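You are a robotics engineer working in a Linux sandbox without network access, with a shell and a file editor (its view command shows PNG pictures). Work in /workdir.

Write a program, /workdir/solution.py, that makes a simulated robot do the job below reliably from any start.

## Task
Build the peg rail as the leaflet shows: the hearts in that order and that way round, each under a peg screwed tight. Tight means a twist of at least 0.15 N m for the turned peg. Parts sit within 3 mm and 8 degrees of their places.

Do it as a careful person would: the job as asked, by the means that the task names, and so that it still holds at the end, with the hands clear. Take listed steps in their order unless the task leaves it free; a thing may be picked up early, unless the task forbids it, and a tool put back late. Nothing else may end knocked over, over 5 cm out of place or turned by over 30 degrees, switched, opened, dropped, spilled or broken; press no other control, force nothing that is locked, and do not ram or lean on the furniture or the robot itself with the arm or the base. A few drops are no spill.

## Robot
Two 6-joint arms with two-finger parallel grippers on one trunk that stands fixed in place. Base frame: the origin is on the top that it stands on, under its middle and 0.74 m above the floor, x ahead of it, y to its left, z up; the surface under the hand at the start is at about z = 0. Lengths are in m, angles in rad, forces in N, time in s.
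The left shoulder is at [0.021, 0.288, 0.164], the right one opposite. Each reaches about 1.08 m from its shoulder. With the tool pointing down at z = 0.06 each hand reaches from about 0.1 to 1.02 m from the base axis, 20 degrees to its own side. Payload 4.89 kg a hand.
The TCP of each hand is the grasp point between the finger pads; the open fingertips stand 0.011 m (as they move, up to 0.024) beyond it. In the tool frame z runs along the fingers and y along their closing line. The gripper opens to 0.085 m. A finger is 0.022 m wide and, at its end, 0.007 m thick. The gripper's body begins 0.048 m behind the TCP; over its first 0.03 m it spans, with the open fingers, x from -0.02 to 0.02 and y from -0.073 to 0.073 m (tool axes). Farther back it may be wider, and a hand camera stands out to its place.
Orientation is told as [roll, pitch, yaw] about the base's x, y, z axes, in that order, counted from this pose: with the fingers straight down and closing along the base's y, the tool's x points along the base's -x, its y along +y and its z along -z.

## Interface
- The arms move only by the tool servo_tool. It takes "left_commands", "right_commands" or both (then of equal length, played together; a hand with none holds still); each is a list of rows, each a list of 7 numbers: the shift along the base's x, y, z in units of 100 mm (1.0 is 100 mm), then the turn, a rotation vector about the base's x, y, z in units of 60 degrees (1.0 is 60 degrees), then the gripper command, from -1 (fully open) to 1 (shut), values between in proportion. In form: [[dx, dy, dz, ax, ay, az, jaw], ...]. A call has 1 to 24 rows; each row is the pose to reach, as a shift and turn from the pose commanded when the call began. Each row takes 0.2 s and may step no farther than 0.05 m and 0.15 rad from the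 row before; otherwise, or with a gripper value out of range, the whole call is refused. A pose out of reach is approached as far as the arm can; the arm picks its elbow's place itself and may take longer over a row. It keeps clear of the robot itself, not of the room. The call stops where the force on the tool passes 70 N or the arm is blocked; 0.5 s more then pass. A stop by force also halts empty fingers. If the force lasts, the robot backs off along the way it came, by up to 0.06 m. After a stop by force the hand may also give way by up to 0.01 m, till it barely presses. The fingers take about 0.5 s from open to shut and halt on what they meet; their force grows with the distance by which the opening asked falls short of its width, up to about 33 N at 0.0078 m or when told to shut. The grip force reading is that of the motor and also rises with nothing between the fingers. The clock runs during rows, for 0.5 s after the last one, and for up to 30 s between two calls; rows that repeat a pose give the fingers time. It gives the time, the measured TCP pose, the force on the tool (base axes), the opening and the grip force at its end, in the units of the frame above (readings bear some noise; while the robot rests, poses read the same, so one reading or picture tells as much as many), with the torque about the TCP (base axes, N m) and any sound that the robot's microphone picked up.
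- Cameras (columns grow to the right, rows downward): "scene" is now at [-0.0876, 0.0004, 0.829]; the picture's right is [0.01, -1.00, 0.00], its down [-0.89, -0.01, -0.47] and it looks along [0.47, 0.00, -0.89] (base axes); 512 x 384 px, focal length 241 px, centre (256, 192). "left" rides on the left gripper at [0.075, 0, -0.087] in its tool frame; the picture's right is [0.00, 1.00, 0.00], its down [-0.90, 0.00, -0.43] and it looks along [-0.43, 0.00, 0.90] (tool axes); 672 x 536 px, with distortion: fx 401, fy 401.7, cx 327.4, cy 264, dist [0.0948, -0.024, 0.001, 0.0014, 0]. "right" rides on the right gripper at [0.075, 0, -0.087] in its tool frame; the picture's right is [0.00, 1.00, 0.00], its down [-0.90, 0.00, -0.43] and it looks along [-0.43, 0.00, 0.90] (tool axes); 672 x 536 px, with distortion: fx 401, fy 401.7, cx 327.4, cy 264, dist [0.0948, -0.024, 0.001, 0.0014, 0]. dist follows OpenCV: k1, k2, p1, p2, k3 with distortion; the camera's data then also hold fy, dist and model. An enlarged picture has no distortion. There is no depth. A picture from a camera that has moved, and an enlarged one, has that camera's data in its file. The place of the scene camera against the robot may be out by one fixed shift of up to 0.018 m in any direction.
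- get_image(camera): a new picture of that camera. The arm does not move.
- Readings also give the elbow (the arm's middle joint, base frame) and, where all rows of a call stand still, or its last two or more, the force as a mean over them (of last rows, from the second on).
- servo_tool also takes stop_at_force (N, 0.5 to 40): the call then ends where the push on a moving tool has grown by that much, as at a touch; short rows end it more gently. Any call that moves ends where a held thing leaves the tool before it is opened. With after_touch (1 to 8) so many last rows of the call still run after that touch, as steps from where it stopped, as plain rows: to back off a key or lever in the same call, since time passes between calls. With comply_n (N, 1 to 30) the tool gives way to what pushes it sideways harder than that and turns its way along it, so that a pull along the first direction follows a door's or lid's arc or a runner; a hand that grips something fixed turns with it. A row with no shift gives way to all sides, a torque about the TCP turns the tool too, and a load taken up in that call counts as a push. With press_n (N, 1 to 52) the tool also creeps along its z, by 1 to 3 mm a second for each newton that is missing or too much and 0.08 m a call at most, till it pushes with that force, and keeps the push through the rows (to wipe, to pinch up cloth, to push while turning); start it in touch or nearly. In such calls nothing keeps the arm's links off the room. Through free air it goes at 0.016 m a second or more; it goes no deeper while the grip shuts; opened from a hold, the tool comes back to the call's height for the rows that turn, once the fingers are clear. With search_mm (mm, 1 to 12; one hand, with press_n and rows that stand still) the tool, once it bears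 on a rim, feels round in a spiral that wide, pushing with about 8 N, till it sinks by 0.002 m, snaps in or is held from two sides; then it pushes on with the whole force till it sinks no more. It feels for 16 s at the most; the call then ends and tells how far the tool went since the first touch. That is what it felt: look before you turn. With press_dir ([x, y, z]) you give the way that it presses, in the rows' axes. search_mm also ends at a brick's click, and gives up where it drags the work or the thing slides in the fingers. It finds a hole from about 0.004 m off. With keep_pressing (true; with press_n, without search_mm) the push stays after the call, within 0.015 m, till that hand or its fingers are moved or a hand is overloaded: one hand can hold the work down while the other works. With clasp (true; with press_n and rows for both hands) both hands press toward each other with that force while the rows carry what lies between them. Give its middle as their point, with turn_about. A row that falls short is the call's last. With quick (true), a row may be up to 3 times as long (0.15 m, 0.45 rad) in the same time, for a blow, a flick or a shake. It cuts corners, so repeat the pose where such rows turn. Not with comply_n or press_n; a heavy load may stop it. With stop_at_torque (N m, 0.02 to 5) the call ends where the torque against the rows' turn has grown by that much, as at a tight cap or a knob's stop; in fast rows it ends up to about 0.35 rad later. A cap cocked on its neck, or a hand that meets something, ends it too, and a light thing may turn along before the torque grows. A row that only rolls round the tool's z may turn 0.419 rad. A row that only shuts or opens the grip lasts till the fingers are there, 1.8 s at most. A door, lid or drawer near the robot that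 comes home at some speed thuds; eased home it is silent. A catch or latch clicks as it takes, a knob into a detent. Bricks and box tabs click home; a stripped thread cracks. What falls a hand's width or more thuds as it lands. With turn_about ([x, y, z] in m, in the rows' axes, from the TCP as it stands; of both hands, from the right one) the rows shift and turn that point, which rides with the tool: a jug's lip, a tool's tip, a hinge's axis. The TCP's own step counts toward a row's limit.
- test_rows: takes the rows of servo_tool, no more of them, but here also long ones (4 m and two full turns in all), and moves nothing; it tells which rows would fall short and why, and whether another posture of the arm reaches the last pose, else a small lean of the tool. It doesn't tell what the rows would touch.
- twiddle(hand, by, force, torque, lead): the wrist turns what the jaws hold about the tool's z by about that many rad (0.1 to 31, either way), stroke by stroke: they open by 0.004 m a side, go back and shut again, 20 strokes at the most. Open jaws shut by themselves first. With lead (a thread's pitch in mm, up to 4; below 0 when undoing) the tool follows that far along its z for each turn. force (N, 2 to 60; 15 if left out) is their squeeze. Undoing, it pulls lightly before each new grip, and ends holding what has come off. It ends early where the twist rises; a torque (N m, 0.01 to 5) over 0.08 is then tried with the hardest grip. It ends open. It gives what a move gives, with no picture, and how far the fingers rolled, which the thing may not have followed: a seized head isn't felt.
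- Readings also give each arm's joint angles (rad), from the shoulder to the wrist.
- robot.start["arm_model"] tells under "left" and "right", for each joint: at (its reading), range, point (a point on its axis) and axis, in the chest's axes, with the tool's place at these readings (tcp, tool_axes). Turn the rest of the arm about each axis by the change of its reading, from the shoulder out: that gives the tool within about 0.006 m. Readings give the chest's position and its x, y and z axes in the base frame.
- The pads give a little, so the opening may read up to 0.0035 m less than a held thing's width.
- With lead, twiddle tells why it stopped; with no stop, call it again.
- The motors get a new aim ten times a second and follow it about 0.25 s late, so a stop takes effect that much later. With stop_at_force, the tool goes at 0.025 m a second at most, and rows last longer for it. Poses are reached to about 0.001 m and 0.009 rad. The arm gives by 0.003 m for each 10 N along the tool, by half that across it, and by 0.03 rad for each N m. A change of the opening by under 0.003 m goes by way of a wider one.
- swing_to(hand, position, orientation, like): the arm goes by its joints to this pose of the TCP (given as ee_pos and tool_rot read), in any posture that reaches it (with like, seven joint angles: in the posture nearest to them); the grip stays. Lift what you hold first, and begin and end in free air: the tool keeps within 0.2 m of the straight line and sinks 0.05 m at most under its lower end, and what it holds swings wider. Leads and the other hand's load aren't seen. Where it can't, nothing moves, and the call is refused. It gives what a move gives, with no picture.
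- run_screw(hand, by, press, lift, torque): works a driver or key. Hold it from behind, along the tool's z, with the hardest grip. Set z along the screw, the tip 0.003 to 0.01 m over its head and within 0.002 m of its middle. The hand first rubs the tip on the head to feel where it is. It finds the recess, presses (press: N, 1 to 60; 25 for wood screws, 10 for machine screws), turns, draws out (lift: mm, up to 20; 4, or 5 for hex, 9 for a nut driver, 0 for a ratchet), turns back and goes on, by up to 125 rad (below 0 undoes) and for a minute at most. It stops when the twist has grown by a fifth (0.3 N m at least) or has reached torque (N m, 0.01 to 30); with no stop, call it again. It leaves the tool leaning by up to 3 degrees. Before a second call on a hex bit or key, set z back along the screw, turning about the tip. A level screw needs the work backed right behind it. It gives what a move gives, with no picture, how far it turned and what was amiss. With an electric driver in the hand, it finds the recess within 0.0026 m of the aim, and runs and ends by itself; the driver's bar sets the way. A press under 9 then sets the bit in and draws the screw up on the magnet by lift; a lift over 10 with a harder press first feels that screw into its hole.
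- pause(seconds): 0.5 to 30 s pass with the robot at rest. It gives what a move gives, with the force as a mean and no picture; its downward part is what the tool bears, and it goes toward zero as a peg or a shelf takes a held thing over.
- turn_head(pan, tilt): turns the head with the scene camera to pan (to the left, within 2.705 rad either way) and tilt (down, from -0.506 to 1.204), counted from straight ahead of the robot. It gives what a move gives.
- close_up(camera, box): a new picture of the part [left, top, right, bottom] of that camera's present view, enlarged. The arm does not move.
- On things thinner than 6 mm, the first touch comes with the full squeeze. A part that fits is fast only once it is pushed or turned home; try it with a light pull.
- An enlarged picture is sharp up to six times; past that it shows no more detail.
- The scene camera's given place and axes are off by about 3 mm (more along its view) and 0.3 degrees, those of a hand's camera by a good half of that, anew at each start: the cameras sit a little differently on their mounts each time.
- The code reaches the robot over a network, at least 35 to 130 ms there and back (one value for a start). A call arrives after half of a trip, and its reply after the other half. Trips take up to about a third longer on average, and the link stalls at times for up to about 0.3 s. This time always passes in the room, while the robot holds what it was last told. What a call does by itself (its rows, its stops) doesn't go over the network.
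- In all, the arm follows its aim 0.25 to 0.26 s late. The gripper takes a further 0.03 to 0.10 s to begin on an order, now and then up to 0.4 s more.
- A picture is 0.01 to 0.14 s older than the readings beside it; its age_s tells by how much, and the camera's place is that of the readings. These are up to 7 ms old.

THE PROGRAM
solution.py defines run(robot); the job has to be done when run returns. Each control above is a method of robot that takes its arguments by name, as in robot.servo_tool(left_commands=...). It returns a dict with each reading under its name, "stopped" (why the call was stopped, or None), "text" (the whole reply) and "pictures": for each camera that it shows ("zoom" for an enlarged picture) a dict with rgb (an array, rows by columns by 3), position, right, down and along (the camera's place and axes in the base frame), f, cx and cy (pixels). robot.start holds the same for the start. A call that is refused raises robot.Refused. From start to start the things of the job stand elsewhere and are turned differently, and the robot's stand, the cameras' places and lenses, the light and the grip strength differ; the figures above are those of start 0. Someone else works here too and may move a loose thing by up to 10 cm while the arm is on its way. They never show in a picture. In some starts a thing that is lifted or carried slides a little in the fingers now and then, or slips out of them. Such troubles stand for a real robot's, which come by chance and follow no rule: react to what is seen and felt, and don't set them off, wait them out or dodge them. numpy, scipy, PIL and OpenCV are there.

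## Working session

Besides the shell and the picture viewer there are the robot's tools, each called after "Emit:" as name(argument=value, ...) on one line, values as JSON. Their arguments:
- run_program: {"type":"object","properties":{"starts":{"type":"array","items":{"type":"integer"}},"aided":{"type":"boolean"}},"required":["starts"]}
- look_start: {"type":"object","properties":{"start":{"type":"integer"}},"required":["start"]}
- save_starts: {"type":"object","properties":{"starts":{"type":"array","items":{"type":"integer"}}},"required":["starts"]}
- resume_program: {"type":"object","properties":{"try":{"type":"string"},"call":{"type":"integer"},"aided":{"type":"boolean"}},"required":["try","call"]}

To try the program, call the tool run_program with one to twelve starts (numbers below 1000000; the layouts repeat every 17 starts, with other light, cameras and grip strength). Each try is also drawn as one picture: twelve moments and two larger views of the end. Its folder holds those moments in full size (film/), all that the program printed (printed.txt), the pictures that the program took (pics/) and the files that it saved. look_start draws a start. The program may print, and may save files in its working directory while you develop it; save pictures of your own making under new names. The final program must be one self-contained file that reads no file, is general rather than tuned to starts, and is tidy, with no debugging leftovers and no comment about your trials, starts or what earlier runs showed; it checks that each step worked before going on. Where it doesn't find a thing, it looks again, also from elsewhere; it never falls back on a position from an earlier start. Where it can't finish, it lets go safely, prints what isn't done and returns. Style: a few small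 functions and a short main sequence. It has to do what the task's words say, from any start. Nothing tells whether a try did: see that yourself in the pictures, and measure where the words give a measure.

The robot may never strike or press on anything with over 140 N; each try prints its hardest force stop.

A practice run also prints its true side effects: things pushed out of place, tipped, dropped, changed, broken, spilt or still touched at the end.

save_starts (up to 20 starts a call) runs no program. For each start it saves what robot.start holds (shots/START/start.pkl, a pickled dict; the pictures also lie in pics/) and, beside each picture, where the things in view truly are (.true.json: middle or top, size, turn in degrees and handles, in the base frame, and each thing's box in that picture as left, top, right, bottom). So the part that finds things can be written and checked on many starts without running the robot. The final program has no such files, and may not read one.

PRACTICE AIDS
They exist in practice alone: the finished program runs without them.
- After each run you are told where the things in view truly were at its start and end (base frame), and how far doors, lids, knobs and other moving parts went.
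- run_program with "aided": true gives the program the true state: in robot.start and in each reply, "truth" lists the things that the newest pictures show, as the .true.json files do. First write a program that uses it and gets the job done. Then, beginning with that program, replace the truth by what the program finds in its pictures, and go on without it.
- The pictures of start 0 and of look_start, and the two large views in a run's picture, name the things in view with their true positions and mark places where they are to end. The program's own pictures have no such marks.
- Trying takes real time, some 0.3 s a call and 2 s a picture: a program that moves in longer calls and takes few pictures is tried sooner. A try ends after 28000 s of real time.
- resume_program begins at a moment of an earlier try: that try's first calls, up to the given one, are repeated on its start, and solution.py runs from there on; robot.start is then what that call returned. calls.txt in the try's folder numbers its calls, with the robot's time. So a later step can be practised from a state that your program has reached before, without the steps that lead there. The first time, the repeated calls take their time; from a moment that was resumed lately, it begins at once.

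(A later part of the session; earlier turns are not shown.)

```bash
cd /workdir; cat dev/build.sh; cat dev/tail.py; wc -l dev/main.py; sed -n 1,420p dev/main.py
```

```text
cat /workdir/dev/main.py /workdir/dev/tail.py $@ > /workdir/solution.py


# ---- development logging ----
import time as _time, pickle as _pickle, traceback as _tb
np.set_printoptions(precision=2, suppress=True, linewidth=200)
_LOG = open("log.txt", "w")
_S = {"t": 0, "pic": 0, "tests": 0, "truth": None}
_REC = []
def _log(*a):
    print(f"[{_S['t']:6.1f}]", *a, file=_LOG, flush=True)
def _c(frame):
    c = coordinates(frame); return np.r_[c[:3] * 1e3, np.degrees(c[3:])]
class _Spy:
    def __init__(s, robot):
        s._r, s.start, s.Refused, s.n = robot, robot.start, robot.Refused, 0
    def __getattr__(s, name):
        def call(**k):
            r = getattr(s._r, name)(**k); s.n += 1
            _S["t"] = r.get("t", _S["t"])
            if name == "test_rows":
                _S["tests"] += 1
                if "fall short" in r["text"] and _S["tests"] % 10 == 1: _log("test", r["text"][:160].replace("\n", " "))
            elif name in ("get_image", "close_up"):
                _S["pic"] += 1; _log(f"#{s.n} picture", k); _S["picn"] = s.n
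            else:
                side = k.get("hand") or ("left" if "left_commands" in k else "right")
                rows = k.get(side + "_commands")
                _log(f"#{s.n}", name, side, len(rows) if rows else "", {a: b for a, b in k.items() if "commands" not in a and a != "hand"} or "",
                     np.array(r[side + "_ee_pos"]) * 1e3, np.degrees(r[side + "_tool_rot"]), "F", r[side + "_ft_force"], "T", r[side + "_wrist_torque"], "w", r[side + "_grip_width"],
                     (r["stopped"] or "")[:90].replace("the force on the tool changed by as much as was asked","TOUCH"), [f"{a}={r[a]}" for a in r if "sound" in a or "roll" in a or "strokes" in a or "hear" in a] or "")
            return r
        return call
def _wrap(name, show=None):
    f = globals()[name]
    def g(*a, **k):
        t = _time.process_time()
        if show is None: _log(">>", name)
        try:
            r = f(*a, **k)
        except Trouble as e:
            _log("!!", name, e); raise
        if show: _log("==", name, *show(r, *a, **k), f"({_time.process_time() - t:.1f}s)")
        return r
    globals()[name] = g
for _n in ("calibrate", "set_heart", "screw_peg", "set_down", "start_thread", "tighten", "pick_up"):
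    if _n in globals(): _wrap(_n)
_wrap("read_leaflet", lambda r, job: [[(p.name, int(_c(p.frame)[5])) for p in r]] + [_c(h.mount) for h in job.hands] + [_c(job.rail)])
_wrap("survey", lambda r, job, name: [f"\n      {p.name} {_c(p.frame)}" for p in job.loose])
_wrap("choose_grasp", lambda r, *a: [r.hand.side, r.part.name, r.width, "at", _c(r.part.frame @ inv(r.held)), "held", _c(r.held), "tests", _S["tests"]])
_wrap("lower_onto_stud", lambda r, job, *a: [round(r * 1e3, 2), "rail", _c(job.rail)])
_see_held = see_held
def see_held(hand, view):
    before = hand.grasp.held
    _REC.append(dict(pic=_S["picn"], hand=hand.frame, mount=hand.mount, white=hand.white, name=hand.grasp.part.name, before=before))
    r = _see_held(hand, view); _REC[-1]["after"] = r
    _log("== held", _c(r), "change", _c(r)[:3] - _c(before)[:3], _c(r @ inv(before))[3:], "agree", round(agreement(view, shape_of(hand.grasp.part.name), r), 2))
    return r
_settle = settle
def settle(view, name, guess):
    r = _settle(view, name, guess)
    if view.frame[2, 3] < 0.32 and r:
        _log("== seen", name, _c(r.frame), "change", _c(r.frame)[:3] - _c(guess)[:3], "agree", round(agreement(view, shape_of(name), r.frame), 2))
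    return r
_run = run
def run(robot):
    try:
        _run(_Spy(robot))
    except Exception:
        print(_tb.format_exc()[-1500:])
    finally:
        _pickle.dump(_REC, open("rec.pkl", "wb"))
        print("t", _S["t"], "pictures", _S["pic"], "tests", _S["tests"], "cpu", round(_time.process_time()))
825 dev/main.py
"""Builds the peg rail: reads the leaflet, sets the hearts on their studs and screws a peg tight on each.

A pose is a 4 x 4 matrix in the base frame. A hand's pose is the identity when its fingers point down and
close along y. A part's origin is the middle of its hole on its underside; a heart's tip points along -y.
"""
from collections import namedtuple
from itertools import product

import cv2
import numpy as np
from scipy.spatial.transform import Rotation

# The kit: lengths in m, outlines and profiles in mm.
MM = 0.001
BOARD_Z, BATTEN_Z, RAIL_Z = 0.021, 0.031, 0.037
STUDS = (0.1125, 0.0375, -0.0375, -0.1125)
STUD_HEIGHT, HEART_HEIGHT, THREAD_PITCH = 0.0187, 0.010, 1.25
HALF_HEART = np.array([(0, -22.5), (0.7, -22.3), (1.25, -21.85), (2.27, -20.17), (5.4, -16.5), (10.3, -12), (18, -5.3),
                       (22.2, -0.65), (24.85, 4), (25.8, 8.7), (24.85, 13.55), (22.25, 17.4), (18, 20.4),
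                       (13.3, 21.55), (9.2, 21.1), (5.65, 19.35), (2.65, 16.55), (1.1, 14.15), (0, 13.67)])
PEG_PROFILE = [(0, 11.5), (5.4, 11.5), (11.4, 7.9), (20.5, 6.8), (30.7, 7.4), (37, 13.5), (49.5, 13.5), (54, 6.5)]
COLOURS = ("red", "yellow", "teal", "purple")
PAINTS = {"red": (354, 0.70, 0.25), "yellow": (45, 0.70, 0.15), "teal": (185, 0.58, 0.25),
          "purple": (272, 0.45, 0.25), "peg": (30, 0.43, 0.25)}  # hue, saturation, tolerance

# How far a pose may be off before a fit: shifts along and turns about x, y, z.
LEVEL = (0.003, 0.003, 0, 0, 0, 0.1)
FREE = (0.003, 0.003, 0.01, 0.2, 0.2, 0.1)
IN_HAND = (0.003, 0.002, 0.003, 0.05, 0.1, 0.05)
MOUNT = (0.002, 0.002, 0.002, 0.004, 0.004, 0.004)

TOUCH_FORCE, TIGHT_TORQUE = 5, 0.25
ATTEMPTS = 6

Part = namedtuple("Part", "name frame")
Grasp = namedtuple("Grasp", "hand part held width")  # held: the part's pose in the hand's frame


class Trouble(Exception):
    """A step did not work."""


# Geometry

def pose(position=(0, 0, 0), roll=0, pitch=0, yaw=0):
    frame = np.eye(4)
    frame[:3, :3] = Rotation.from_euler("xyz", (roll, pitch, yaw)).as_matrix()
    frame[:3, 3] = position
    return frame


def coordinates(frame):
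    """x, y, z, roll, pitch and yaw of a pose."""
    return np.r_[frame[:3, 3], Rotation.from_matrix(frame[:3, :3]).as_euler("xyz")]


def up(height):
    return pose((0, 0, height))


def at_height(frame, z):
    return up(z - frame[2, 3]) @ frame


def nudge(frame, change):
    """The pose shifted by change[:3] and turned about its own origin by change[3:], in the outer axes."""
    moved = pose((0, 0, 0), *change[3:]) @ frame
    moved[:3, 3] = frame[:3, 3] + change[:3]
    return moved


def apart(a, b):
    return np.linalg.norm(a[:3, 3] - b[:3, 3])


def tilt(frame):
    return np.arccos(np.clip(frame[2, 2], -1, 1))


def carry(frame, points):
    return np.asarray(points) @ frame[:3, :3].T + frame[:3, 3]


def unit(vectors):
    return vectors / (np.linalg.norm(vectors, axis=-1, keepdims=True) + 1e-12)


def grid(xs, ys, zs=(0,)):
    return np.stack(np.meshgrid(xs, ys, zs, indexing="ij"), -1).reshape(-1, 3)


def resample(line, step):
    line = np.asarray(line, float)
    cuts = np.ceil(np.linalg.norm(np.diff(line, axis=0), axis=1) / step).astype(int)
    return np.vstack([np.linspace(a, b, n, endpoint=False) for a, b, n in zip(line, line[1:], cuts)] + [line[-1]])


def rectangle(a, b, step):
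    return resample([(a, b), (-a, b), (-a, -b), (a, -b), (a, b)], step)[:-1]


def loft(outline, profile):
    """A solid as a stack of rings: the outline, scaled at each (height, scale) of the profile."""
    return np.array([np.c_[outline * scale, np.full(len(outline), height)] for height, scale in profile]) * MM


# A shape is a list of solids.
inv = np.linalg.inv
CIRCLE = np.array([(np.cos(t), np.sin(t)) for t in np.radians(range(0, 360, 8))])
HEART_LINE = resample(np.vstack([HALF_HEART, HALF_HEART[-2::-1] * (-1, 1)]), 2)[:-1]
HEART = [loft(HEART_LINE, [(0, 0), (0, 1), (10, 1), (10, 0)]),
         loft(rectangle(5.8, 5.8, 2), [(10, 1.1), (10, 1), (9.9, 0.97)])]
PEG = [loft(CIRCLE, [(0, 0), *resample(PEG_PROFILE, 2), (54, 0)])]
SHANK = loft(CIRCLE, [*resample([(10, 4), (17.5, 4), (18.7, 3)], 1), (18.7, 0)])
FOOT = loft(rectangle(5.45, 5.45, 1), [(0, 0), (0, 1), (6, 1), (7.5, 0.75)])
PLANK = loft(rectangle(35.8, 159.8, 4), [(-3, 1), (-1.5, 1), (-1.5, 0)])
PAGE = pose((0.19, 0, -RAIL_Z), pitch=np.radians(-63))  # the leaflet's foot on the rail's frame, x up the page


def shape_of(name):
    return PEG if name == "peg" else HEART


def rail_shape(hearts=0, pegs=0):
    """What shows of the rail with so many hearts and pegs on it."""
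    return [PLANK] + [FOOT + (0, y, 0) for y in STUDS[hearts:]] + [SHANK + (0, y, 0) for y in STUDS[pegs:]]


def visible_edges(shape, eye):
    """Middles and spans of the shape's outlines and creases as seen from eye, all in the shape's frame."""
    middles, spans, discs = [], [], []
    for rings in shape:
        around, rise = np.roll(rings, -1, 1) - rings, np.diff(rings, axis=0)
        normal = unit(np.cross(around[1:] + around[:-1], rise + np.roll(rise, -1, 1)))
        front = (normal * (eye - rings[1:])).sum(-1) > 0
        bend = (normal[1:] * normal[:-1]).sum(-1)
        crease = (bend < 0.88) & (bend > 0.2)
        rim, side = (front[1:] != front[:-1]) | (front[1:] & crease), front != np.roll(front, 1, 1)
        middles += [(rings + around / 2)[1:-1][rim], (rings[:-1] + rise / 2)[side]]
        spans += [around[1:-1][rim], rise[side]]
        if rings.shape[1] == len(CIRCLE):
            discs += list(np.c_[rings.mean(1), rings[:, 0, 0] - rings[..., 0].mean(1)])
    middles, spans, discs = np.vstack(middles), np.vstack(spans), np.reshape(discs, (-1, 4))
    rays = eye - middles
    share = (discs[:, 2] - middles[:, 2:]) / rays[:, 2:]
    off_axis = np.linalg.norm(middles[:, None, :2] + share[..., None] * rays[:, None, :2] - discs[:, :2], axis=-1)
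    seen = ~((share > 1e-3) & (off_axis < discs[:, 3] - 0.1 * MM)).any(1)
    return middles[seen], spans[seen]


# Seeing

class View:
    """A picture with its camera's pose, the edges in it and its colours."""

    def __init__(self, picture, mount=np.eye(4), white=1.0):
        given = pose(picture["position"])
        given[:3, :3] = np.transpose([picture[axis] for axis in ("right", "down", "along")])
        self.frame, self.rgb = given @ mount, picture["rgb"]
        self.focal = np.array([picture["f"], picture.get("fy", picture["f"])])
        self.centre = np.array([picture["cx"], picture["cy"]]) - 0.5
        self.dist = np.array(picture.get("dist", np.zeros(5)), float)
        smooth = cv2.GaussianBlur(self.rgb.astype(np.float32), (0, 0), 1)
        dy, dx = np.gradient(smooth - cv2.GaussianBlur(smooth, (0, 0), 4), axis=(0, 1))
        xx, yy, xy = (dx * dx).sum(-1), (dy * dy).sum(-1), (dx * dy).sum(-1)
        scale = xx + yy + 2 * np.median(xx + yy) + 1e-3
        self.edges = np.dstack([(xx - yy) / scale, 2 * xy / scale, np.sqrt(xx + yy)])
        hue, saturation, value = cv2.split(cv2.cvtColor(np.float32(smooth / white), cv2.COLOR_RGB2HSV))
        self.chroma = saturation * np.exp(1j * np.radians(hue)) * (value > 0.1)

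    def project(self, points):
        local = carry(inv(self.frame), points)
        x, y = np.moveaxis(np.clip(local[..., :2] / np.maximum(local[..., 2:], MM), -1.3, 1.3), -1, 0)
        k1, k2, p1, p2, k3 = self.dist
        r2 = x * x + y * y
        gain = 1 + r2 * (k1 + r2 * (k2 + r2 * k3))
        bent = [x * gain + 2 * p1 * x * y + p2 * (r2 + 2 * x * x), y * gain + p1 * (r2 + 2 * y * y) + 2 * p2 * x * y]
        return np.stack(bent, -1) * self.focal + self.centre

    def on_plane(self, pixels, z):
        flat = (np.reshape(pixels, (-1, 1, 2)) - self.centre) / self.focal
        flat = cv2.undistortPoints(flat, np.eye(3), self.dist)[:, 0]
        rays = np.c_[flat, np.ones(len(flat))] @ self.frame[:3, :3].T
        return self.frame[:3, 3] + rays * (z - self.frame[2, 3]) / np.minimum(rays[:, 2:], -0.05)

    def sample(self, image, points):
        """The image at an array (rows by columns) of points; 0 outside the picture."""
        return cv2.remap(image, np.float32(self.project(points)), None, cv2.INTER_LINEAR)

    def paint(self, name):
        hue, saturation, tolerance = PAINTS[name]
        return np.float32(np.abs(self.chroma - saturation * np.exp(1j * np.radians(hue))) < tolerance)

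    def outline(self, shape, frame):
        """Points on the shape's visible edges, with the edges' normals and lengths in the picture."""
        middles, spans = visible_edges(shape, carry(inv(frame), self.frame[:3, 3]))
        along = self.project(carry(frame, middles + spans / 2)) - self.project(carry(frame, middles - spans / 2))
        return carry(frame, middles), unit(along[:, ::-1] * (1, -1)), np.linalg.norm(along, axis=1)

    def edge_match(self, pixels, normals):
        """For a row of pixels per normal: how well the picture's edges agree with it (-1 to 1), and their steepness."""
        field = cv2.remap(self.edges, np.float32(pixels), None, cv2.INTER_LINEAR)
        x, y = normals.T[..., None]
        return field[..., 0] * (x * x - y * y) + field[..., 1] * 2 * x * y, field[..., 2]


def edge_terms(view, shape, frame, reach):
    """For each outline point: the offsets and strengths of the edges within reach pixels of it, its length,
    and how it shifts with the shape's pose and with the camera's mount."""
    points, normals, lengths = view.outline(shape, frame)
    steps = np.arange(-reach - 1, reach + 2)
    match, steep = view.edge_match(view.project(points)[:, None] + steps[:, None] * normals[:, None], normals)
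    before, here, after = steep[:, :-2], steep[:, 1:-1], steep[:, 2:]
    peak = (here > before) & (here >= after) & (np.minimum(before, after) > 0)
    offsets = steps[1:-1] + peak * 0.5 * (before - after) / np.minimum(before - 2 * here + after, -1e-9)
    strengths = peak * np.maximum(match[:, 1:-1], 0) ** 2 * np.sqrt(here / (here.max(1, keepdims=True) + 1e-9))
    local = carry(inv(view.frame), points)
    slope = np.c_[normals, -(normals * local[:, :2]).sum(1) / local[:, 2]] * view.focal[0] / local[:, 2:]
    outer = slope @ view.frame[:3, :3].T
    shifts = np.c_[outer, np.cross(points - frame[:3, 3], outer), -slope, -np.cross(local, slope)]
    return offsets, strengths, np.minimum(lengths, 4), shifts


def fit(views, shape, frame, spread, reach=8):
    """The pose that lays the shape's edges on those of the views. If spread has twelve values,
    the views' common camera mount is corrected too."""
    spread, total = np.r_[spread, np.zeros(12 - len(spread))], np.zeros(12)
    for reach in (reach, reach // 2 + 2, 4, 3):
        terms = [edge_terms(view, shape, frame, reach) for view in views]
        offsets, strengths, lengths, shifts = map(np.concatenate, zip(*terms))
        shifts, step = shifts * spread, np.zeros(12)
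        for width in np.geomspace(reach / 2, 0.9, 12):
            weights = strengths * np.exp(-0.5 * ((offsets - (shifts @ step)[:, None]) / width) ** 2)
            weights *= (lengths / (weights.sum(1) + 0.15))[:, None] / (4 * width ** 2)
            step = np.linalg.solve(shifts.T * weights.sum(1) @ shifts + np.eye(12),
                                   shifts.T @ (weights * offsets).sum(1) - total)
        total += step
        frame = nudge(frame, (step * spread)[:6])
        for view in views:
            view.frame = view.frame @ nudge(np.eye(4), (step * spread)[6:])
    return frame


def agreement(view, shape, frame):
    """The share of the shape's outline that lies on edges of the picture."""
    offsets, strengths, lengths, _ = edge_terms(view, shape, frame, 3)
    return (strengths * (np.abs(offsets) < 1.5)).max(1) @ lengths / (lengths.sum() + 1e-9)


def has_colour(view, name, frame):
    body = grid((-5, 5), (-5, 5), (5, 25, 45)) if name == "peg" else grid((-19, -15, 15, 19), (6, 10, 14), (10,))
    return view.sample(view.paint(name), carry(frame, body * MM)[None]).mean() > 0.6


def shows(view, name, frame):
    """Whether the picture shows this part at this pose."""
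    return has_colour(view, name, frame) and agreement(view, shape_of(name), frame) > (0.33 if name == "peg" else 0.45)


def scan(view, shape, frame):
    """The best edge match among the pose's level shifts of up to about 22 pixels, and the pose that has it."""
    steps = np.arange(-22, 23, 2) * apart(frame, view.frame) / view.focal[0]
    shifts = grid(steps, steps)
    points, normals, lengths = view.outline(shape, frame)
    some = np.searchsorted(np.cumsum(lengths), np.linspace(0, lengths.sum(), 70, endpoint=False))
    scores = view.edge_match(view.project(points[some, None] + shifts), normals[some])[0].mean(0)
    return scores.max(), pose(shifts[scores.argmax()]) @ frame


def ranked(view, shape, frames):
    return [frame for _, frame in sorted((scan(view, shape, frame) for frame in frames), key=lambda hit: -hit[0])]


def settle(view, name, guess):
    """The part near the guessed pose, raised or tilted only if the picture clearly says so; None if it isn't there."""
    shape = shape_of(name)
    level = fit([view], shape, guess, LEVEL)
    free = fit([view], shape, level, FREE)
    frame = free if agreement(view, shape, free) > 1.4 * agreement(view, shape, level) else level
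    return Part(name, frame) if shows(view, name, frame) else None


def grounded(view, rail, frame):
    """A pose that was found on the board's level, moved along the line of sight to the surface that is there."""
    x, y, _ = carry(inv(rail), frame[:3, 3])
    ground = RAIL_Z if abs(x) < 0.036 and abs(y) < 0.16 else BOARD_Z if abs(x - 0.04) < 0.15 and abs(y) < 0.36 else 0
    sight = frame[:3, 3] - view.frame[:3, 3]
    return pose(sight * (ground - BOARD_Z) / sight[2]) @ frame


def find_hearts(view, rail):
    found = []
    for colour in COLOURS:
        _, _, stats, centres = cv2.connectedComponentsWithStats(np.uint8(view.paint(colour)))
        for pixels, place in zip(stats[1:, cv2.CC_STAT_AREA], view.on_plane(centres, BOARD_Z)[1:]):
            area = pixels * (apart(pose(place), view.frame) / view.focal[0]) ** 2
            if 3e-4 < area < 5e-3 and carry(inv(rail @ PAGE), place)[2] > 0:
                guess = ranked(view, HEART, [pose(place, yaw=yaw) for yaw in np.radians(range(0, 360, 12))])[0]
                found.append(settle(view, colour, grounded(view, rail, guess)))
    return [part for part in found if part]


def find_pegs(view, rail, lying=False):
    rows, columns = view.rgb.shape[:2]
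    places = view.on_plane(grid(range(20, columns, 40), range(20, rows, 36))[:, :2], BOARD_Z)
    places = places[carry(inv(rail @ PAGE), places)[:, 2] > -0.02]
    postures = [np.eye(4)]
    if lying:
        postures = [pose(yaw=yaw) @ pose((-0.027, 0, 0.0115), pitch=1.52) for yaw in np.radians(range(0, 360, 15))]
    found = []
    for guess in ranked(view, PEG, [pose(place) @ posture for place in places for posture in postures])[:25]:
        if has_colour(view, "peg", guess):
            found = merged(found, [settle(view, "peg", grounded(view, rail, guess))])
    return found


def middle(part):
    return carry(part.frame, (0, 0, 0.03 if part.name == "peg" else 0.005))


def same(a, b):
    return a.name == b.name and (a.name != "peg" or np.linalg.norm(middle(a) - middle(b)) < 0.035)


def merged(parts, more):
    """The parts, and those of more that are not among them."""
    for part in more:
        if part and not any(same(part, known) for known in parts):
            parts = parts + [part]
    return parts


def flatten(view, image, plane, half_x, half_y, step):
    """The image laid out on a plane (rows along its x, columns along its y), and each cell's place in that plane."""
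    xs, ys = np.arange(-half_x, half_x, step), np.arange(-half_y, half_y, step)
    cells = grid(xs, ys).reshape(len(xs), len(ys), 3)
    return view.sample(image, carry(plane, cells)), cells


def rough_rail(view):
    """The pose of a white bar of the rail's size, or None."""
    plane, step = pose((0.4, 0, RAIL_Z)), 0.002
    rgb, cells = flatten(view, view.rgb, plane, 0.3, 0.6, step)
    whiteness = cv2.blur(rgb[..., 2] ** 2.0 / (rgb.max(-1) + 1.0), (3, 3))
    for level in np.linspace(0.85, 0.4, 10) * whiteness.max():
        mask = cv2.morphologyEx(np.uint8(whiteness > level), cv2.MORPH_OPEN, np.ones((5, 5)))
        for contour in cv2.findContours(mask, cv2.RETR_EXTERNAL, cv2.CHAIN_APPROX_SIMPLE)[0]:
            corners = cv2.boxPoints(cv2.minAreaRect(np.float32(cells[contour[:, 0, 1], contour[:, 0, 0], :2])))
            across, along = sorted(np.diff(corners[:3], axis=0), key=np.linalg.norm)
            size = np.linalg.norm([across, along], axis=1)
            if np.allclose(size, (0.072, 0.32), atol=0.015) and cv2.contourArea(contour) * step ** 2 > 0.019:
                return plane @ pose((*corners.mean(0), 0), yaw=-np.arctan(along[0] / along[1]))
    return None


def drawn_heart(scale, yaw):
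    """A heart under its peg as the leaflet draws it from above, at scale cells a mm."""
    sheet = np.zeros((288, 288), np.float32)
    line = HEART_LINE @ pose(yaw=yaw)[:2, :2].T
    cv2.fillPoly(sheet, [np.int32(144 + 4 * line[:, ::-1])], 1)
    cv2.circle(sheet, (144, 144), 56, 0, -1)
    return cv2.resize(sheet, None, fx=scale / 4, fy=scale / 4, interpolation=cv2.INTER_AREA)


def read_top_view(view, page):
    """(colour, yaw) of the hearts in the leaflet's view from above, from left to right; None if it doesn't show."""
    drawings = [(drawn_heart(scale, yaw), yaw)
                for scale in (0.6, 0.7, 0.8, 0.9) for yaw in np.radians((-180, -90, 0, 90))]
    hearts = []
    for colour in COLOURS:
        sheet, cells = flatten(view, view.paint(colour), page, 0.07, 0.11, 0.0004)
        misfits = [(cv2.matchTemplate(sheet, drawing, cv2.TM_SQDIFF) / drawing.sum(), len(drawing), yaw)
                   for drawing, yaw in drawings]
        misfit, size, yaw = min(misfits, key=lambda entry: entry[0].min())
        row, column = np.add(np.unravel_index(misfit.argmin(), misfit.shape), size // 2)
        hearts.append((*cells[row, column, 1::-1], misfit.min(), colour, yaw))
    ys, xs, misfits, colours, yaws = zip(*sorted(hearts, reverse=True))
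    in_a_row = np.ptp(xs) < 0.003 and np.ptp(np.diff(ys)) < 0.003
    return list(zip(colours, yaws)) if in_a_row and max(misfits) < 0.7 else None


# Moving

def path(start, end, count):
    """So many poses that ease from one set of coordinates to another."""
    shares = np.linspace(0, 1, count + 1)[1:, None]
    return [pose(c[:3], *c[3:]) for c in start + (end - start) * shares ** 2 * (3 - 2 * shares)]


class Hand:
    def __init__(self, robot, side):
        self.robot, self.side, self.sign = robot, side, 1 if side == "left" else -1
        self.mount, self.white, self.jaw, self.grasp = np.eye(4), 1.0, -1.0, None
        self.read(robot.start)

    def read(self, reply):
        """Takes the readings of a reply and returns why its call was stopped, if it was."""
        self.measured = np.r_[reply[self.side + "_ee_pos"], reply[self.side + "_tool_rot"]]
        self.frame, self.width = pose(self.measured[:3], *self.measured[3:]), reply[self.side + "_grip_width"]
        joints = reply[self.side + "_joint angles"]
        wound = self.sign * (joints[-1] - joints[0])
        self.measured[5] += 2 * np.pi * np.round((wound - self.measured[5]) / (2 * np.pi))
        self.aim = self.measured
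        return reply.get("stopped")

    def rows(self, frames, start):
        turns = [Rotation.from_matrix((frame @ inv(start))[:3, :3]).as_rotvec(degrees=True) / 60 for frame in frames]
        rows = [np.r_[(frame - start)[:3, 3] * 10, turn, self.jaw].tolist() for frame, turn in zip(frames, turns)]
        return {self.side + "_commands": rows}

    def follow(self, frames, **options):
        """Runs through the poses and returns why it stopped early, if it did."""
        start = pose(self.aim[:3], *self.aim[3:])
        for first in range(0, len(frames), 22):
            leg = frames[first:first + 22]
            stopped = self.read(self.robot.servo_tool(**self.rows(leg, start), **options))
            if stopped:
                return stopped
            start = leg[-1]
        return None
```

```bash
cd /workdir; sed -n 420,900p dev/main.py
```

```text
        return None

    def move(self, target, step=0.045, **options):
        """Goes straight to the pose and returns why it stopped early, if it did."""
        end = coordinates(target)
        count = 1.5 * max(np.linalg.norm((end - self.aim)[:3]) / step, np.abs(end - self.aim)[3:].sum() / 0.135)
        stopped = self.follow(path(self.aim, end, int(count) + 2) + [target], **options)
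        if not stopped and apart(self.frame, target) > 0.008:
            self.aim = end
            raise Trouble(f"the {self.side} hand fell short")
        if not stopped:
            self.aim = end + 0.3 * (self.measured - end)  # rows count from the commanded pose, which readings scatter about
        return stopped

    def go(self, target, **options):
        stopped = self.move(target, **options)
        if stopped:
            raise Trouble(f"the {self.side} hand was stopped: {stopped}")

    def reaches(self, targets):
        corners = [self.aim] + [coordinates(target) for target in targets]
        frames = [frame for start, end in zip(corners, corners[1:]) for frame in path(start, end, 4)]
        return "fall short" not in self.robot.test_rows(**self.rows(frames, self.frame))["text"]

    def open_to(self, width):
        self.jaw, aim = float(np.clip(1 - 2 * width / 0.085, -1, 1)), self.aim
        if not self.follow([pose(aim[:3], *aim[3:])]):
            self.aim = aim

    def look(self, box=None):
        if box is None:
            picture = self.robot.get_image(camera=self.side)["pictures"][self.side]
        else:
            picture = self.robot.close_up(camera=self.side, box=box)["pictures"]["zoom"]
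        return View(picture, self.mount, self.white)

    def rise(self, z):
        if self.frame[2, 3] < z - 0.005:
            self.go(at_height(self.frame, z))

    def park(self, rail):
        spot = above(rail, 0.2, self.sign * 0.38, 0.48)
        if apart(self.frame, spot) > 0.01:
            self.rise(0.2)
            self.go(spot)


def above(rail, x, y, z, **turn):
    """A hand's pose at height z over the place x, y of the rail's frame."""
    return at_height(rail, z) @ pose((x, y, 0), **turn)


# Choosing a grasp

def fingertip(width):
    """How far the fingertips stand beyond the TCP at this opening."""
    return np.interp(width, (0.02, 0.04, 0.05, 0.06, 0.07, 0.085), (0.024, 0.0225, 0.021, 0.0188, 0.0162, 0.0107))


def opening(width):
    return width + (0.018 if width < 0.03 else 0.011)


def hand_boxes(width):
    """The room that a hand needs to grip this width, as lower and upper corners in x, |y| and z of its frame."""
    tip, half = fingertip(width), opening(width) / 2
    boxes = np.array([(-0.011, width / 2, -tip, 0.011, half + 0.007),            # pads
                      (-0.011, width / 2, 0.006 - tip, 0.011, half + 0.0137),    # fingers
                      (-0.02, 0, 0.04 - tip, 0.02, half + 0.027),                # knuckles
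                      (-0.035, 0, 0.04, 0.035, 0.075),                           # body
                      (-0.095, 0, 0.07, 0.052, 0.05),                            # camera
                      (-0.17, 0, 0.24, 0.17, 0.17)])                             # wrist
    return boxes[:, :3], np.c_[boxes[:, 3:], np.ones(len(boxes))]


def clearance(frame, width, floor, obstacles):
    """The least gap between the obstacle points and a hand that comes along its fingers to this pose."""
    lower, upper = hand_boxes(width)
    corners = np.vstack([grid((a[0], b[0]), (-b[1], b[1]), (a[2],)) for a, b in zip(lower, upper)])
    if carry(frame, corners)[:, 2].min() < floor + MM:
        return 0
    local = carry(inv(frame), obstacles)[:, None]
    local[..., 1] = np.abs(local[..., 1])
    return np.linalg.norm(np.maximum(np.maximum(lower - local, local - upper), 0), axis=-1).min()


def points_of(part):
    return carry(part.frame, shape_of(part.name)[0][1:-1, ::2].reshape(-1, 3))


def obstacle_points(rail, parts):
    """Points on the parts, the rail, its studs, the jig's battens and board, and the leaflet."""
    rims = [loft(rectangle(a, b, 3), [((z - RAIL_Z) / MM, 1)])[0] + (x, 0, 0) for x, a, b, z in
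            ((0, 36, 160, RAIL_Z), (0, 48, 110, BATTEN_Z), (0, 20, 172, BATTEN_Z))]
    studs = grid((-0.004, 0.004), np.add.outer(STUDS, (-0.004, 0.004)).ravel(), (STUD_HEIGHT,))
    leaflet = carry(PAGE, grid(np.arange(0, 0.3, 0.008), np.arange(-0.215, 0.22, 0.01)))
    return np.vstack([carry(rail, np.vstack([*rims, studs, leaflet]))] + [points_of(part) for part in parts])


def grips(name):
    """Ways to hold a part, as (its pose in the hand's frame, the width gripped, how awkward that is)."""
    if name == "peg":
        holds = [((0, 0, 0.0433), yaw, 0.027, 0) for yaw in range(0, 180, 30)]
    else:
        holds = [((0, 0.0087, 0.005), 90, 0.0516, 0), ((0, -0.0006, 0.005), 0, 0.0438, 0.6),
                 ((0.0047, 0.0035, 0.005), -44, 0.0443, 0), ((-0.0047, 0.0035, 0.005), 44, 0.0443, 0)]
    leans = (0, 15, -15, 30, -30) + ((45, -45, 60, -60) if name == "peg" else ())
    for (point, yaw, width, cost), flip, lean in product(holds, (0, 180), np.radians(leans)):
        hand = pose(point, 0, lean, np.radians(yaw + flip)) @ up(fingertip(width) - 0.011 * np.cos(lean) ** 2)
        lowest = carry(hand, grid((-0.011, 0.011), (0,), (-fingertip(width),)))[:, 2].min()
        yield inv(up(max(0, 0.0018 - lowest)) @ hand), width, cost + 3 * abs(lean)


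def carrying_height(name):
    return 0.175 if name == "peg" else 0.13


def way_in(frame):
    """A hand's poses on its way to a grasp: clear of everything, and close enough for a last look."""
    return frame @ up(0.17), frame @ up(0.07)


# The job

class Job:
    def __init__(self, robot):
        self.robot, self.hands = robot, [Hand(robot, "left"), Hand(robot, "right")]
        self.rail, self.loose, self.built = pose((0.32, 0, RAIL_Z)), [], []
        self.chance = np.random.default_rng(0)

    def obstacles(self, but=None):
        return obstacle_points(self.rail, self.built + [p for p in self.loose if not (but and same(p, but))])

    def rail_shape(self):
        pegs = sum(part.name == "peg" for part in self.built)
        return rail_shape(len(self.built) - pegs, pegs)

    def park(self):
        for hand in sorted(self.hands, key=lambda hand: hand.frame[2, 3]):
            hand.park(self.rail)


def find_rail(job):
    for hand in job.hands:
        hand.rise(0.45)
    hint = rough_rail(View(job.robot.get_image(camera="scene")["pictures"]["scene"]))
    if hint is not None:
        job.rail = hint
    job.park()


def calibrate(job, hand):
    """Finds the rail, and on it the white balance and the true mount of this hand's camera."""
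    for x, y in product((0, 0.08, -0.06), (0, 0.12, -0.12)):
        hand.go(above(job.rail, x, y, 0.32))
        views = [hand.look()]
        rail = rough_rail(views[0])
        if rail is not None:
            break
    else:
        raise Trouble("the rail was not found")
    paint = carry(rail, grid((-0.025, 0.025), np.linspace(-0.15, 0.15, 30)))
    hand.white = np.median(views[0].sample(views[0].rgb, paint[None])[0], axis=0)
    for yaw in (-1.7, 0, 1.7):
        hand.go(above(rail, 0, 0, 0.15, yaw=yaw))
        views.append(hand.look())
    given = views[0].frame
    rail = fit(views, [PLANK], rail, LEVEL + MOUNT, 16)
    job.rail = fit(views, rail_shape(), rail, LEVEL + MOUNT, 6)
    if agreement(views[2], rail_shape()[1:], job.rail) < 0.25:
        raise Trouble("the studs were not found")
    hand.mount = hand.mount @ inv(given) @ views[0].frame
    hand.park(job.rail)


def read_leaflet(job):
    """The hearts' colours and poses on the rail, in the order of the leaflet's steps."""
    for y, hand in product((-0.15, 0, 0.15), job.hands):
        page = job.rail @ PAGE @ pose((0.07, y, 0))
        hand.go(above(job.rail, 0.08, y / 3, 0.28, pitch=-0.45))
        u, v = np.clip(hand.look().project(page[:3, 3]), (135, 108), (537, 428)).astype(int).tolist()
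        hearts = read_top_view(hand.look([u - 135, v - 108, u + 135, v + 108]), page)
        hand.park(job.rail)
        if hearts:
            return [Part(colour, pose((0, stud, 0), yaw=yaw)) for (colour, yaw), stud in zip(hearts, STUDS)]
    raise Trouble("the leaflet could not be read")


def survey(job, name):
    """Looks for the loose parts, from more places until all those of this name are found."""
    count = len(STUDS) - sum(part.name == "peg" for part in job.built) if name == "peg" else 1
    known, views = list(job.built), []
    for x, y in ((0.015, 0.18), (0.06, 0.08), (-0.07, 0.1), (0.015, 0.36)):
        for hand in job.hands:
            spot = above(job.rail, x, hand.sign * y, 0.35)
            if hand.reaches([spot]):
                hand.go(spot)
                views.append(hand.look())
                hand.park(job.rail)
                known = merged(known, find_hearts(views[-1], job.rail) + find_pegs(views[-1], job.rail))
        while views and name == "peg" and sum(part.name == name for part in known[len(job.built):]) < count:
            known = merged(known, find_pegs(views.pop(), job.rail, lying=True))
        job.loose = known[len(job.built):]
        if sum(part.name == name for part in job.loose) >= count:
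            break
    return [part for part in job.loose if part.name == name]


def choose_grasp(job, parts, goal):
    """The least awkward grasp on one of the parts that is clear of other things and in reach, at the goal too."""
    options = []
    for part in parts:
        obstacles, floor = job.obstacles(but=part), points_of(part)[:, 2].min()
        for held, width, cost in grips(part.name):
            frame = part.frame @ inv(held)
            turns = [coordinates(frame)[5], 0 if part.name == "peg" else coordinates(goal @ inv(held))[5]]
            gap = clearance(frame, width, floor, obstacles) if tilt(frame) < 1.1 and max(np.abs(turns)) < 2.7 else 0
            if part.name != "peg":
                gap = min(gap, clearance(goal @ inv(held), width, 0, obstacle_points(job.rail, job.built)) * 2)
            cost += 300 * max(0, 0.007 - gap) + 0.05 * np.abs(turns).sum() + 0.3 * job.chance.random()
            options += [(cost + 3 * abs(frame[1, 3] - hand.sign * 0.1), Grasp(hand, part, held, width))
                        for hand in job.hands if gap > 0.0015]
    for _, grasp in sorted(options, key=lambda option: option[0]):
        frame, height = grasp.part.frame @ inv(grasp.held), carrying_height(grasp.part.name)
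        way = [way_in(frame)[0], frame @ up(-0.008), at_height(frame, height)]
        if grasp.part.name != "peg":
            way += [at_height(goal @ inv(grasp.held), height), goal @ inv(grasp.held)]
        if grasp.hand.reaches(way):
            return grasp
    raise Trouble(f"no grasp on the {parts[0].name} part is clear and in reach")


def pick_up(job, grasp):
    """Takes a last look at the part from close by, grips it and lifts it."""
    hand, part = grasp.hand, grasp.part
    hand.open_to(opening(grasp.width))
    for frame in way_in(part.frame @ inv(grasp.held)):
        hand.go(frame)
    view = hand.look()
    seen = settle(view, part.name, scan(view, shape_of(part.name), part.frame)[1])
    if not seen or apart(seen.frame, part.frame) > 0.015:
        raise Trouble(f"the {part.name} part is no longer where it was")
    frame = seen.frame @ inv(grasp.held)
    hand.go(frame @ up(0.055))
    hand.go(frame, stop_at_force=TOUCH_FORCE)
    hand.open_to(0)
    if abs(hand.width - grasp.width) > 0.004:
        raise Trouble(f"the fingers did not close on the {part.name} part")
    hand.grasp = grasp._replace(held=inv(hand.frame) @ seen.frame)
    job.loose = [other for other in job.loose if not same(other, part)]
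    hand.rise(carrying_height(part.name))


def see_held(hand, view):
    """Measures how the part sits between the fingers now."""
    name, held = hand.grasp.part.name, hand.grasp.held
    view.frame = inv(hand.frame) @ view.frame
    pads = up(-0.015)
    slid = [up(drop) @ pads @ pose(pitch=pitch) @ inv(pads) @ held
            for drop in (-0.004, 0, 0.004) for pitch in np.radians(range(-40, 41, 10))]
    fits = [fit([view], shape_of(name), guess, IN_HAND) for guess in [held] + ranked(view, shape_of(name), slid)[:3]]
    held = max(fits, key=lambda frame: agreement(view, shape_of(name), frame))
    if not shows(view, name, held):
        raise Trouble(f"the {name} part does not show between the fingers")
    hand.grasp = hand.grasp._replace(held=held)
    return held


def lower_onto_stud(job, hand, place):
    """Lines the held part up over its place on the rail and lowers it till it touches. Returns its height there."""
    name = hand.grasp.part.name
    hand.go(at_height(job.rail @ place @ inv(hand.grasp.held), carrying_height(name)))
    view = hand.look()
    job.rail = fit([view], job.rail_shape(), job.rail, LEVEL)
    ready = at_height(job.rail @ place, RAIL_Z + STUD_HEIGHT + 0.005)
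    hand.go(ready @ inv(see_held(hand, view)))
    hand.go(ready @ inv(see_held(hand, hand.look())))
    hand.move(job.rail @ place @ up(-0.003) @ inv(hand.grasp.held), step=0.003, stop_at_force=TOUCH_FORCE)
    return (hand.frame @ hand.grasp.held)[2, 3] - RAIL_Z


def let_go(hand):
    hand.open_to(opening(hand.grasp.width))
    hand.grasp = None


def set_down(job, hand):
    """Stands the held part on the nearest free spot of the board."""
    grasp, obstacles = hand.grasp, job.obstacles()
    hand.rise(carrying_height(grasp.part.name))
    held = see_held(hand, hand.look())
    spots = carry(job.rail, grid((-0.08, 0.09, 0.12), np.arange(-0.24, 0.25, 0.02), (BOARD_Z - RAIL_Z,)))
    room = np.linalg.norm(spots[:, None, :2] - obstacles[:, :2], axis=-1).min(1)
    order = np.argsort(np.linalg.norm(spots - hand.frame[:3, 3], axis=1) - 30 * np.minimum(room, 0.05) + 2 * abs(spots[:, 1]))
    for spot, yaw in product(spots[order], np.radians((0, 45, -45, 90, -90, 135, -135))):
        frame = pose(spot, yaw=yaw - coordinates(inv(held))[5]) @ inv(held)
        over = at_height(frame, carrying_height(grasp.part.name))
        if clearance(frame, grasp.width, 0, obstacles) > 0.008 and hand.reaches([over, frame, way_in(frame)[0]]):
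            hand.go(over)
            hand.go(up(0.01) @ frame)
            hand.move(up(-0.01) @ frame, step=0.003, stop_at_force=TOUCH_FORCE)
            let_go(hand)
            hand.go(way_in(frame)[0])
            return
    raise Trouble("there is no free spot on the board")


def fetch(job, name, goal):
    parts = survey(job, name)
    if not parts:
        raise Trouble(f"the {name} part was not found")
    grasp = choose_grasp(job, parts, goal)
    pick_up(job, grasp)
    return grasp.hand


def set_heart(job, heart):
    hand = fetch(job, heart.name, job.rail @ heart.frame)
    if abs(lower_onto_stud(job, hand, heart.frame)) > 0.002:
        raise Trouble(f"the {heart.name} heart did not go down on its stud")
    let_go(hand)
    hand.rise(0.16)
    goal = job.rail @ heart.frame
    seen = settle(hand.look(), heart.name, goal)
    if not seen or apart(seen.frame, goal) > 0.002:
        raise Trouble(f"the {heart.name} heart does not sit on its stud")
    job.built.append(seen)


def start_thread(job, hand, stud):
    """Sets the held peg on the stud and turns it without letting go, until its thread holds."""
    held = hand.grasp.held
    place = stud @ pose(yaw=2.4 - hand.sign * 0.6 - coordinates(inv(held))[5])
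    if abs(lower_onto_stud(job, hand, place) - STUD_HEIGHT) > 0.003:
        raise Trouble("the peg did not meet its stud")
    peg = hand.frame @ hand.grasp.held
    hand.follow([peg @ pose(yaw=-turn) @ inv(hand.grasp.held) for turn in np.linspace(0, 4.8, 37)[1:]], press_n=4)
    if not hand.move(up(0.004) @ hand.frame, step=0.001, stop_at_force=4):
        raise Trouble("the peg's thread did not take")
    let_go(hand)


def tighten(job, hand, stud):
    hand.go(at_height(job.rail @ stud, RAIL_Z + STUD_HEIGHT + 0.055))
    for _ in range(4):
        stopped = hand.read(job.robot.twiddle(hand=hand.side, by=31, force=20, torque=TIGHT_TORQUE, lead=THREAD_PITCH))
        if stopped:
            break
    hand.open_to(opening(0.027))
    if not stopped or "torque" not in stopped:
        raise Trouble(f"the peg did not come tight: {stopped}")


def screw_peg(job, peg):
    hand = fetch(job, "peg", None)
    if tilt(hand.grasp.held) > 0.1:
        set_down(job, hand)
        job.park()
        hand = fetch(job, "peg", None)
    start_thread(job, hand, peg.frame)
    tighten(job, hand, peg.frame)
    hand.rise(0.18)
    goal = job.rail @ peg.frame
    seen = settle(hand.look(), "peg", goal)
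    if not seen or apart(seen.frame, goal) > 0.003:
        raise Trouble("the peg does not sit on its heart")
    job.built.append(seen)


def clear_hands(job):
    """Sets down whatever is held and takes the hands out of the way."""
    for hand in job.hands:
        if hand.grasp and hand.width > 0.015:
            set_down(job, hand)
        elif hand.jaw == 1:
            hand.open_to(0.065)
        hand.grasp = None
    job.park()


def persist(job, step, *arguments):
    """Runs a step until it works, clearing the hands after each go."""
    for attempt in range(1, ATTEMPTS + 1):
        try:
            return step(job, *arguments)
        except Trouble as trouble:
            print(f"{trouble}")
            if attempt == ATTEMPTS:
                raise
        finally:
            clear_hands(job)


def run(robot):
    job = Job(robot)
    try:
        find_rail(job)
        for hand in job.hands:
            persist(job, calibrate, hand)
        for heart in persist(job, read_leaflet):
            persist(job, set_heart, heart)
        for y in STUDS:
            persist(job, screw_peg, Part("peg", pose((0, y, HEART_HEIGHT))))
        print("The peg rail is built.")
    except Trouble as trouble:
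        print(f"Not finished: {trouble}")
```

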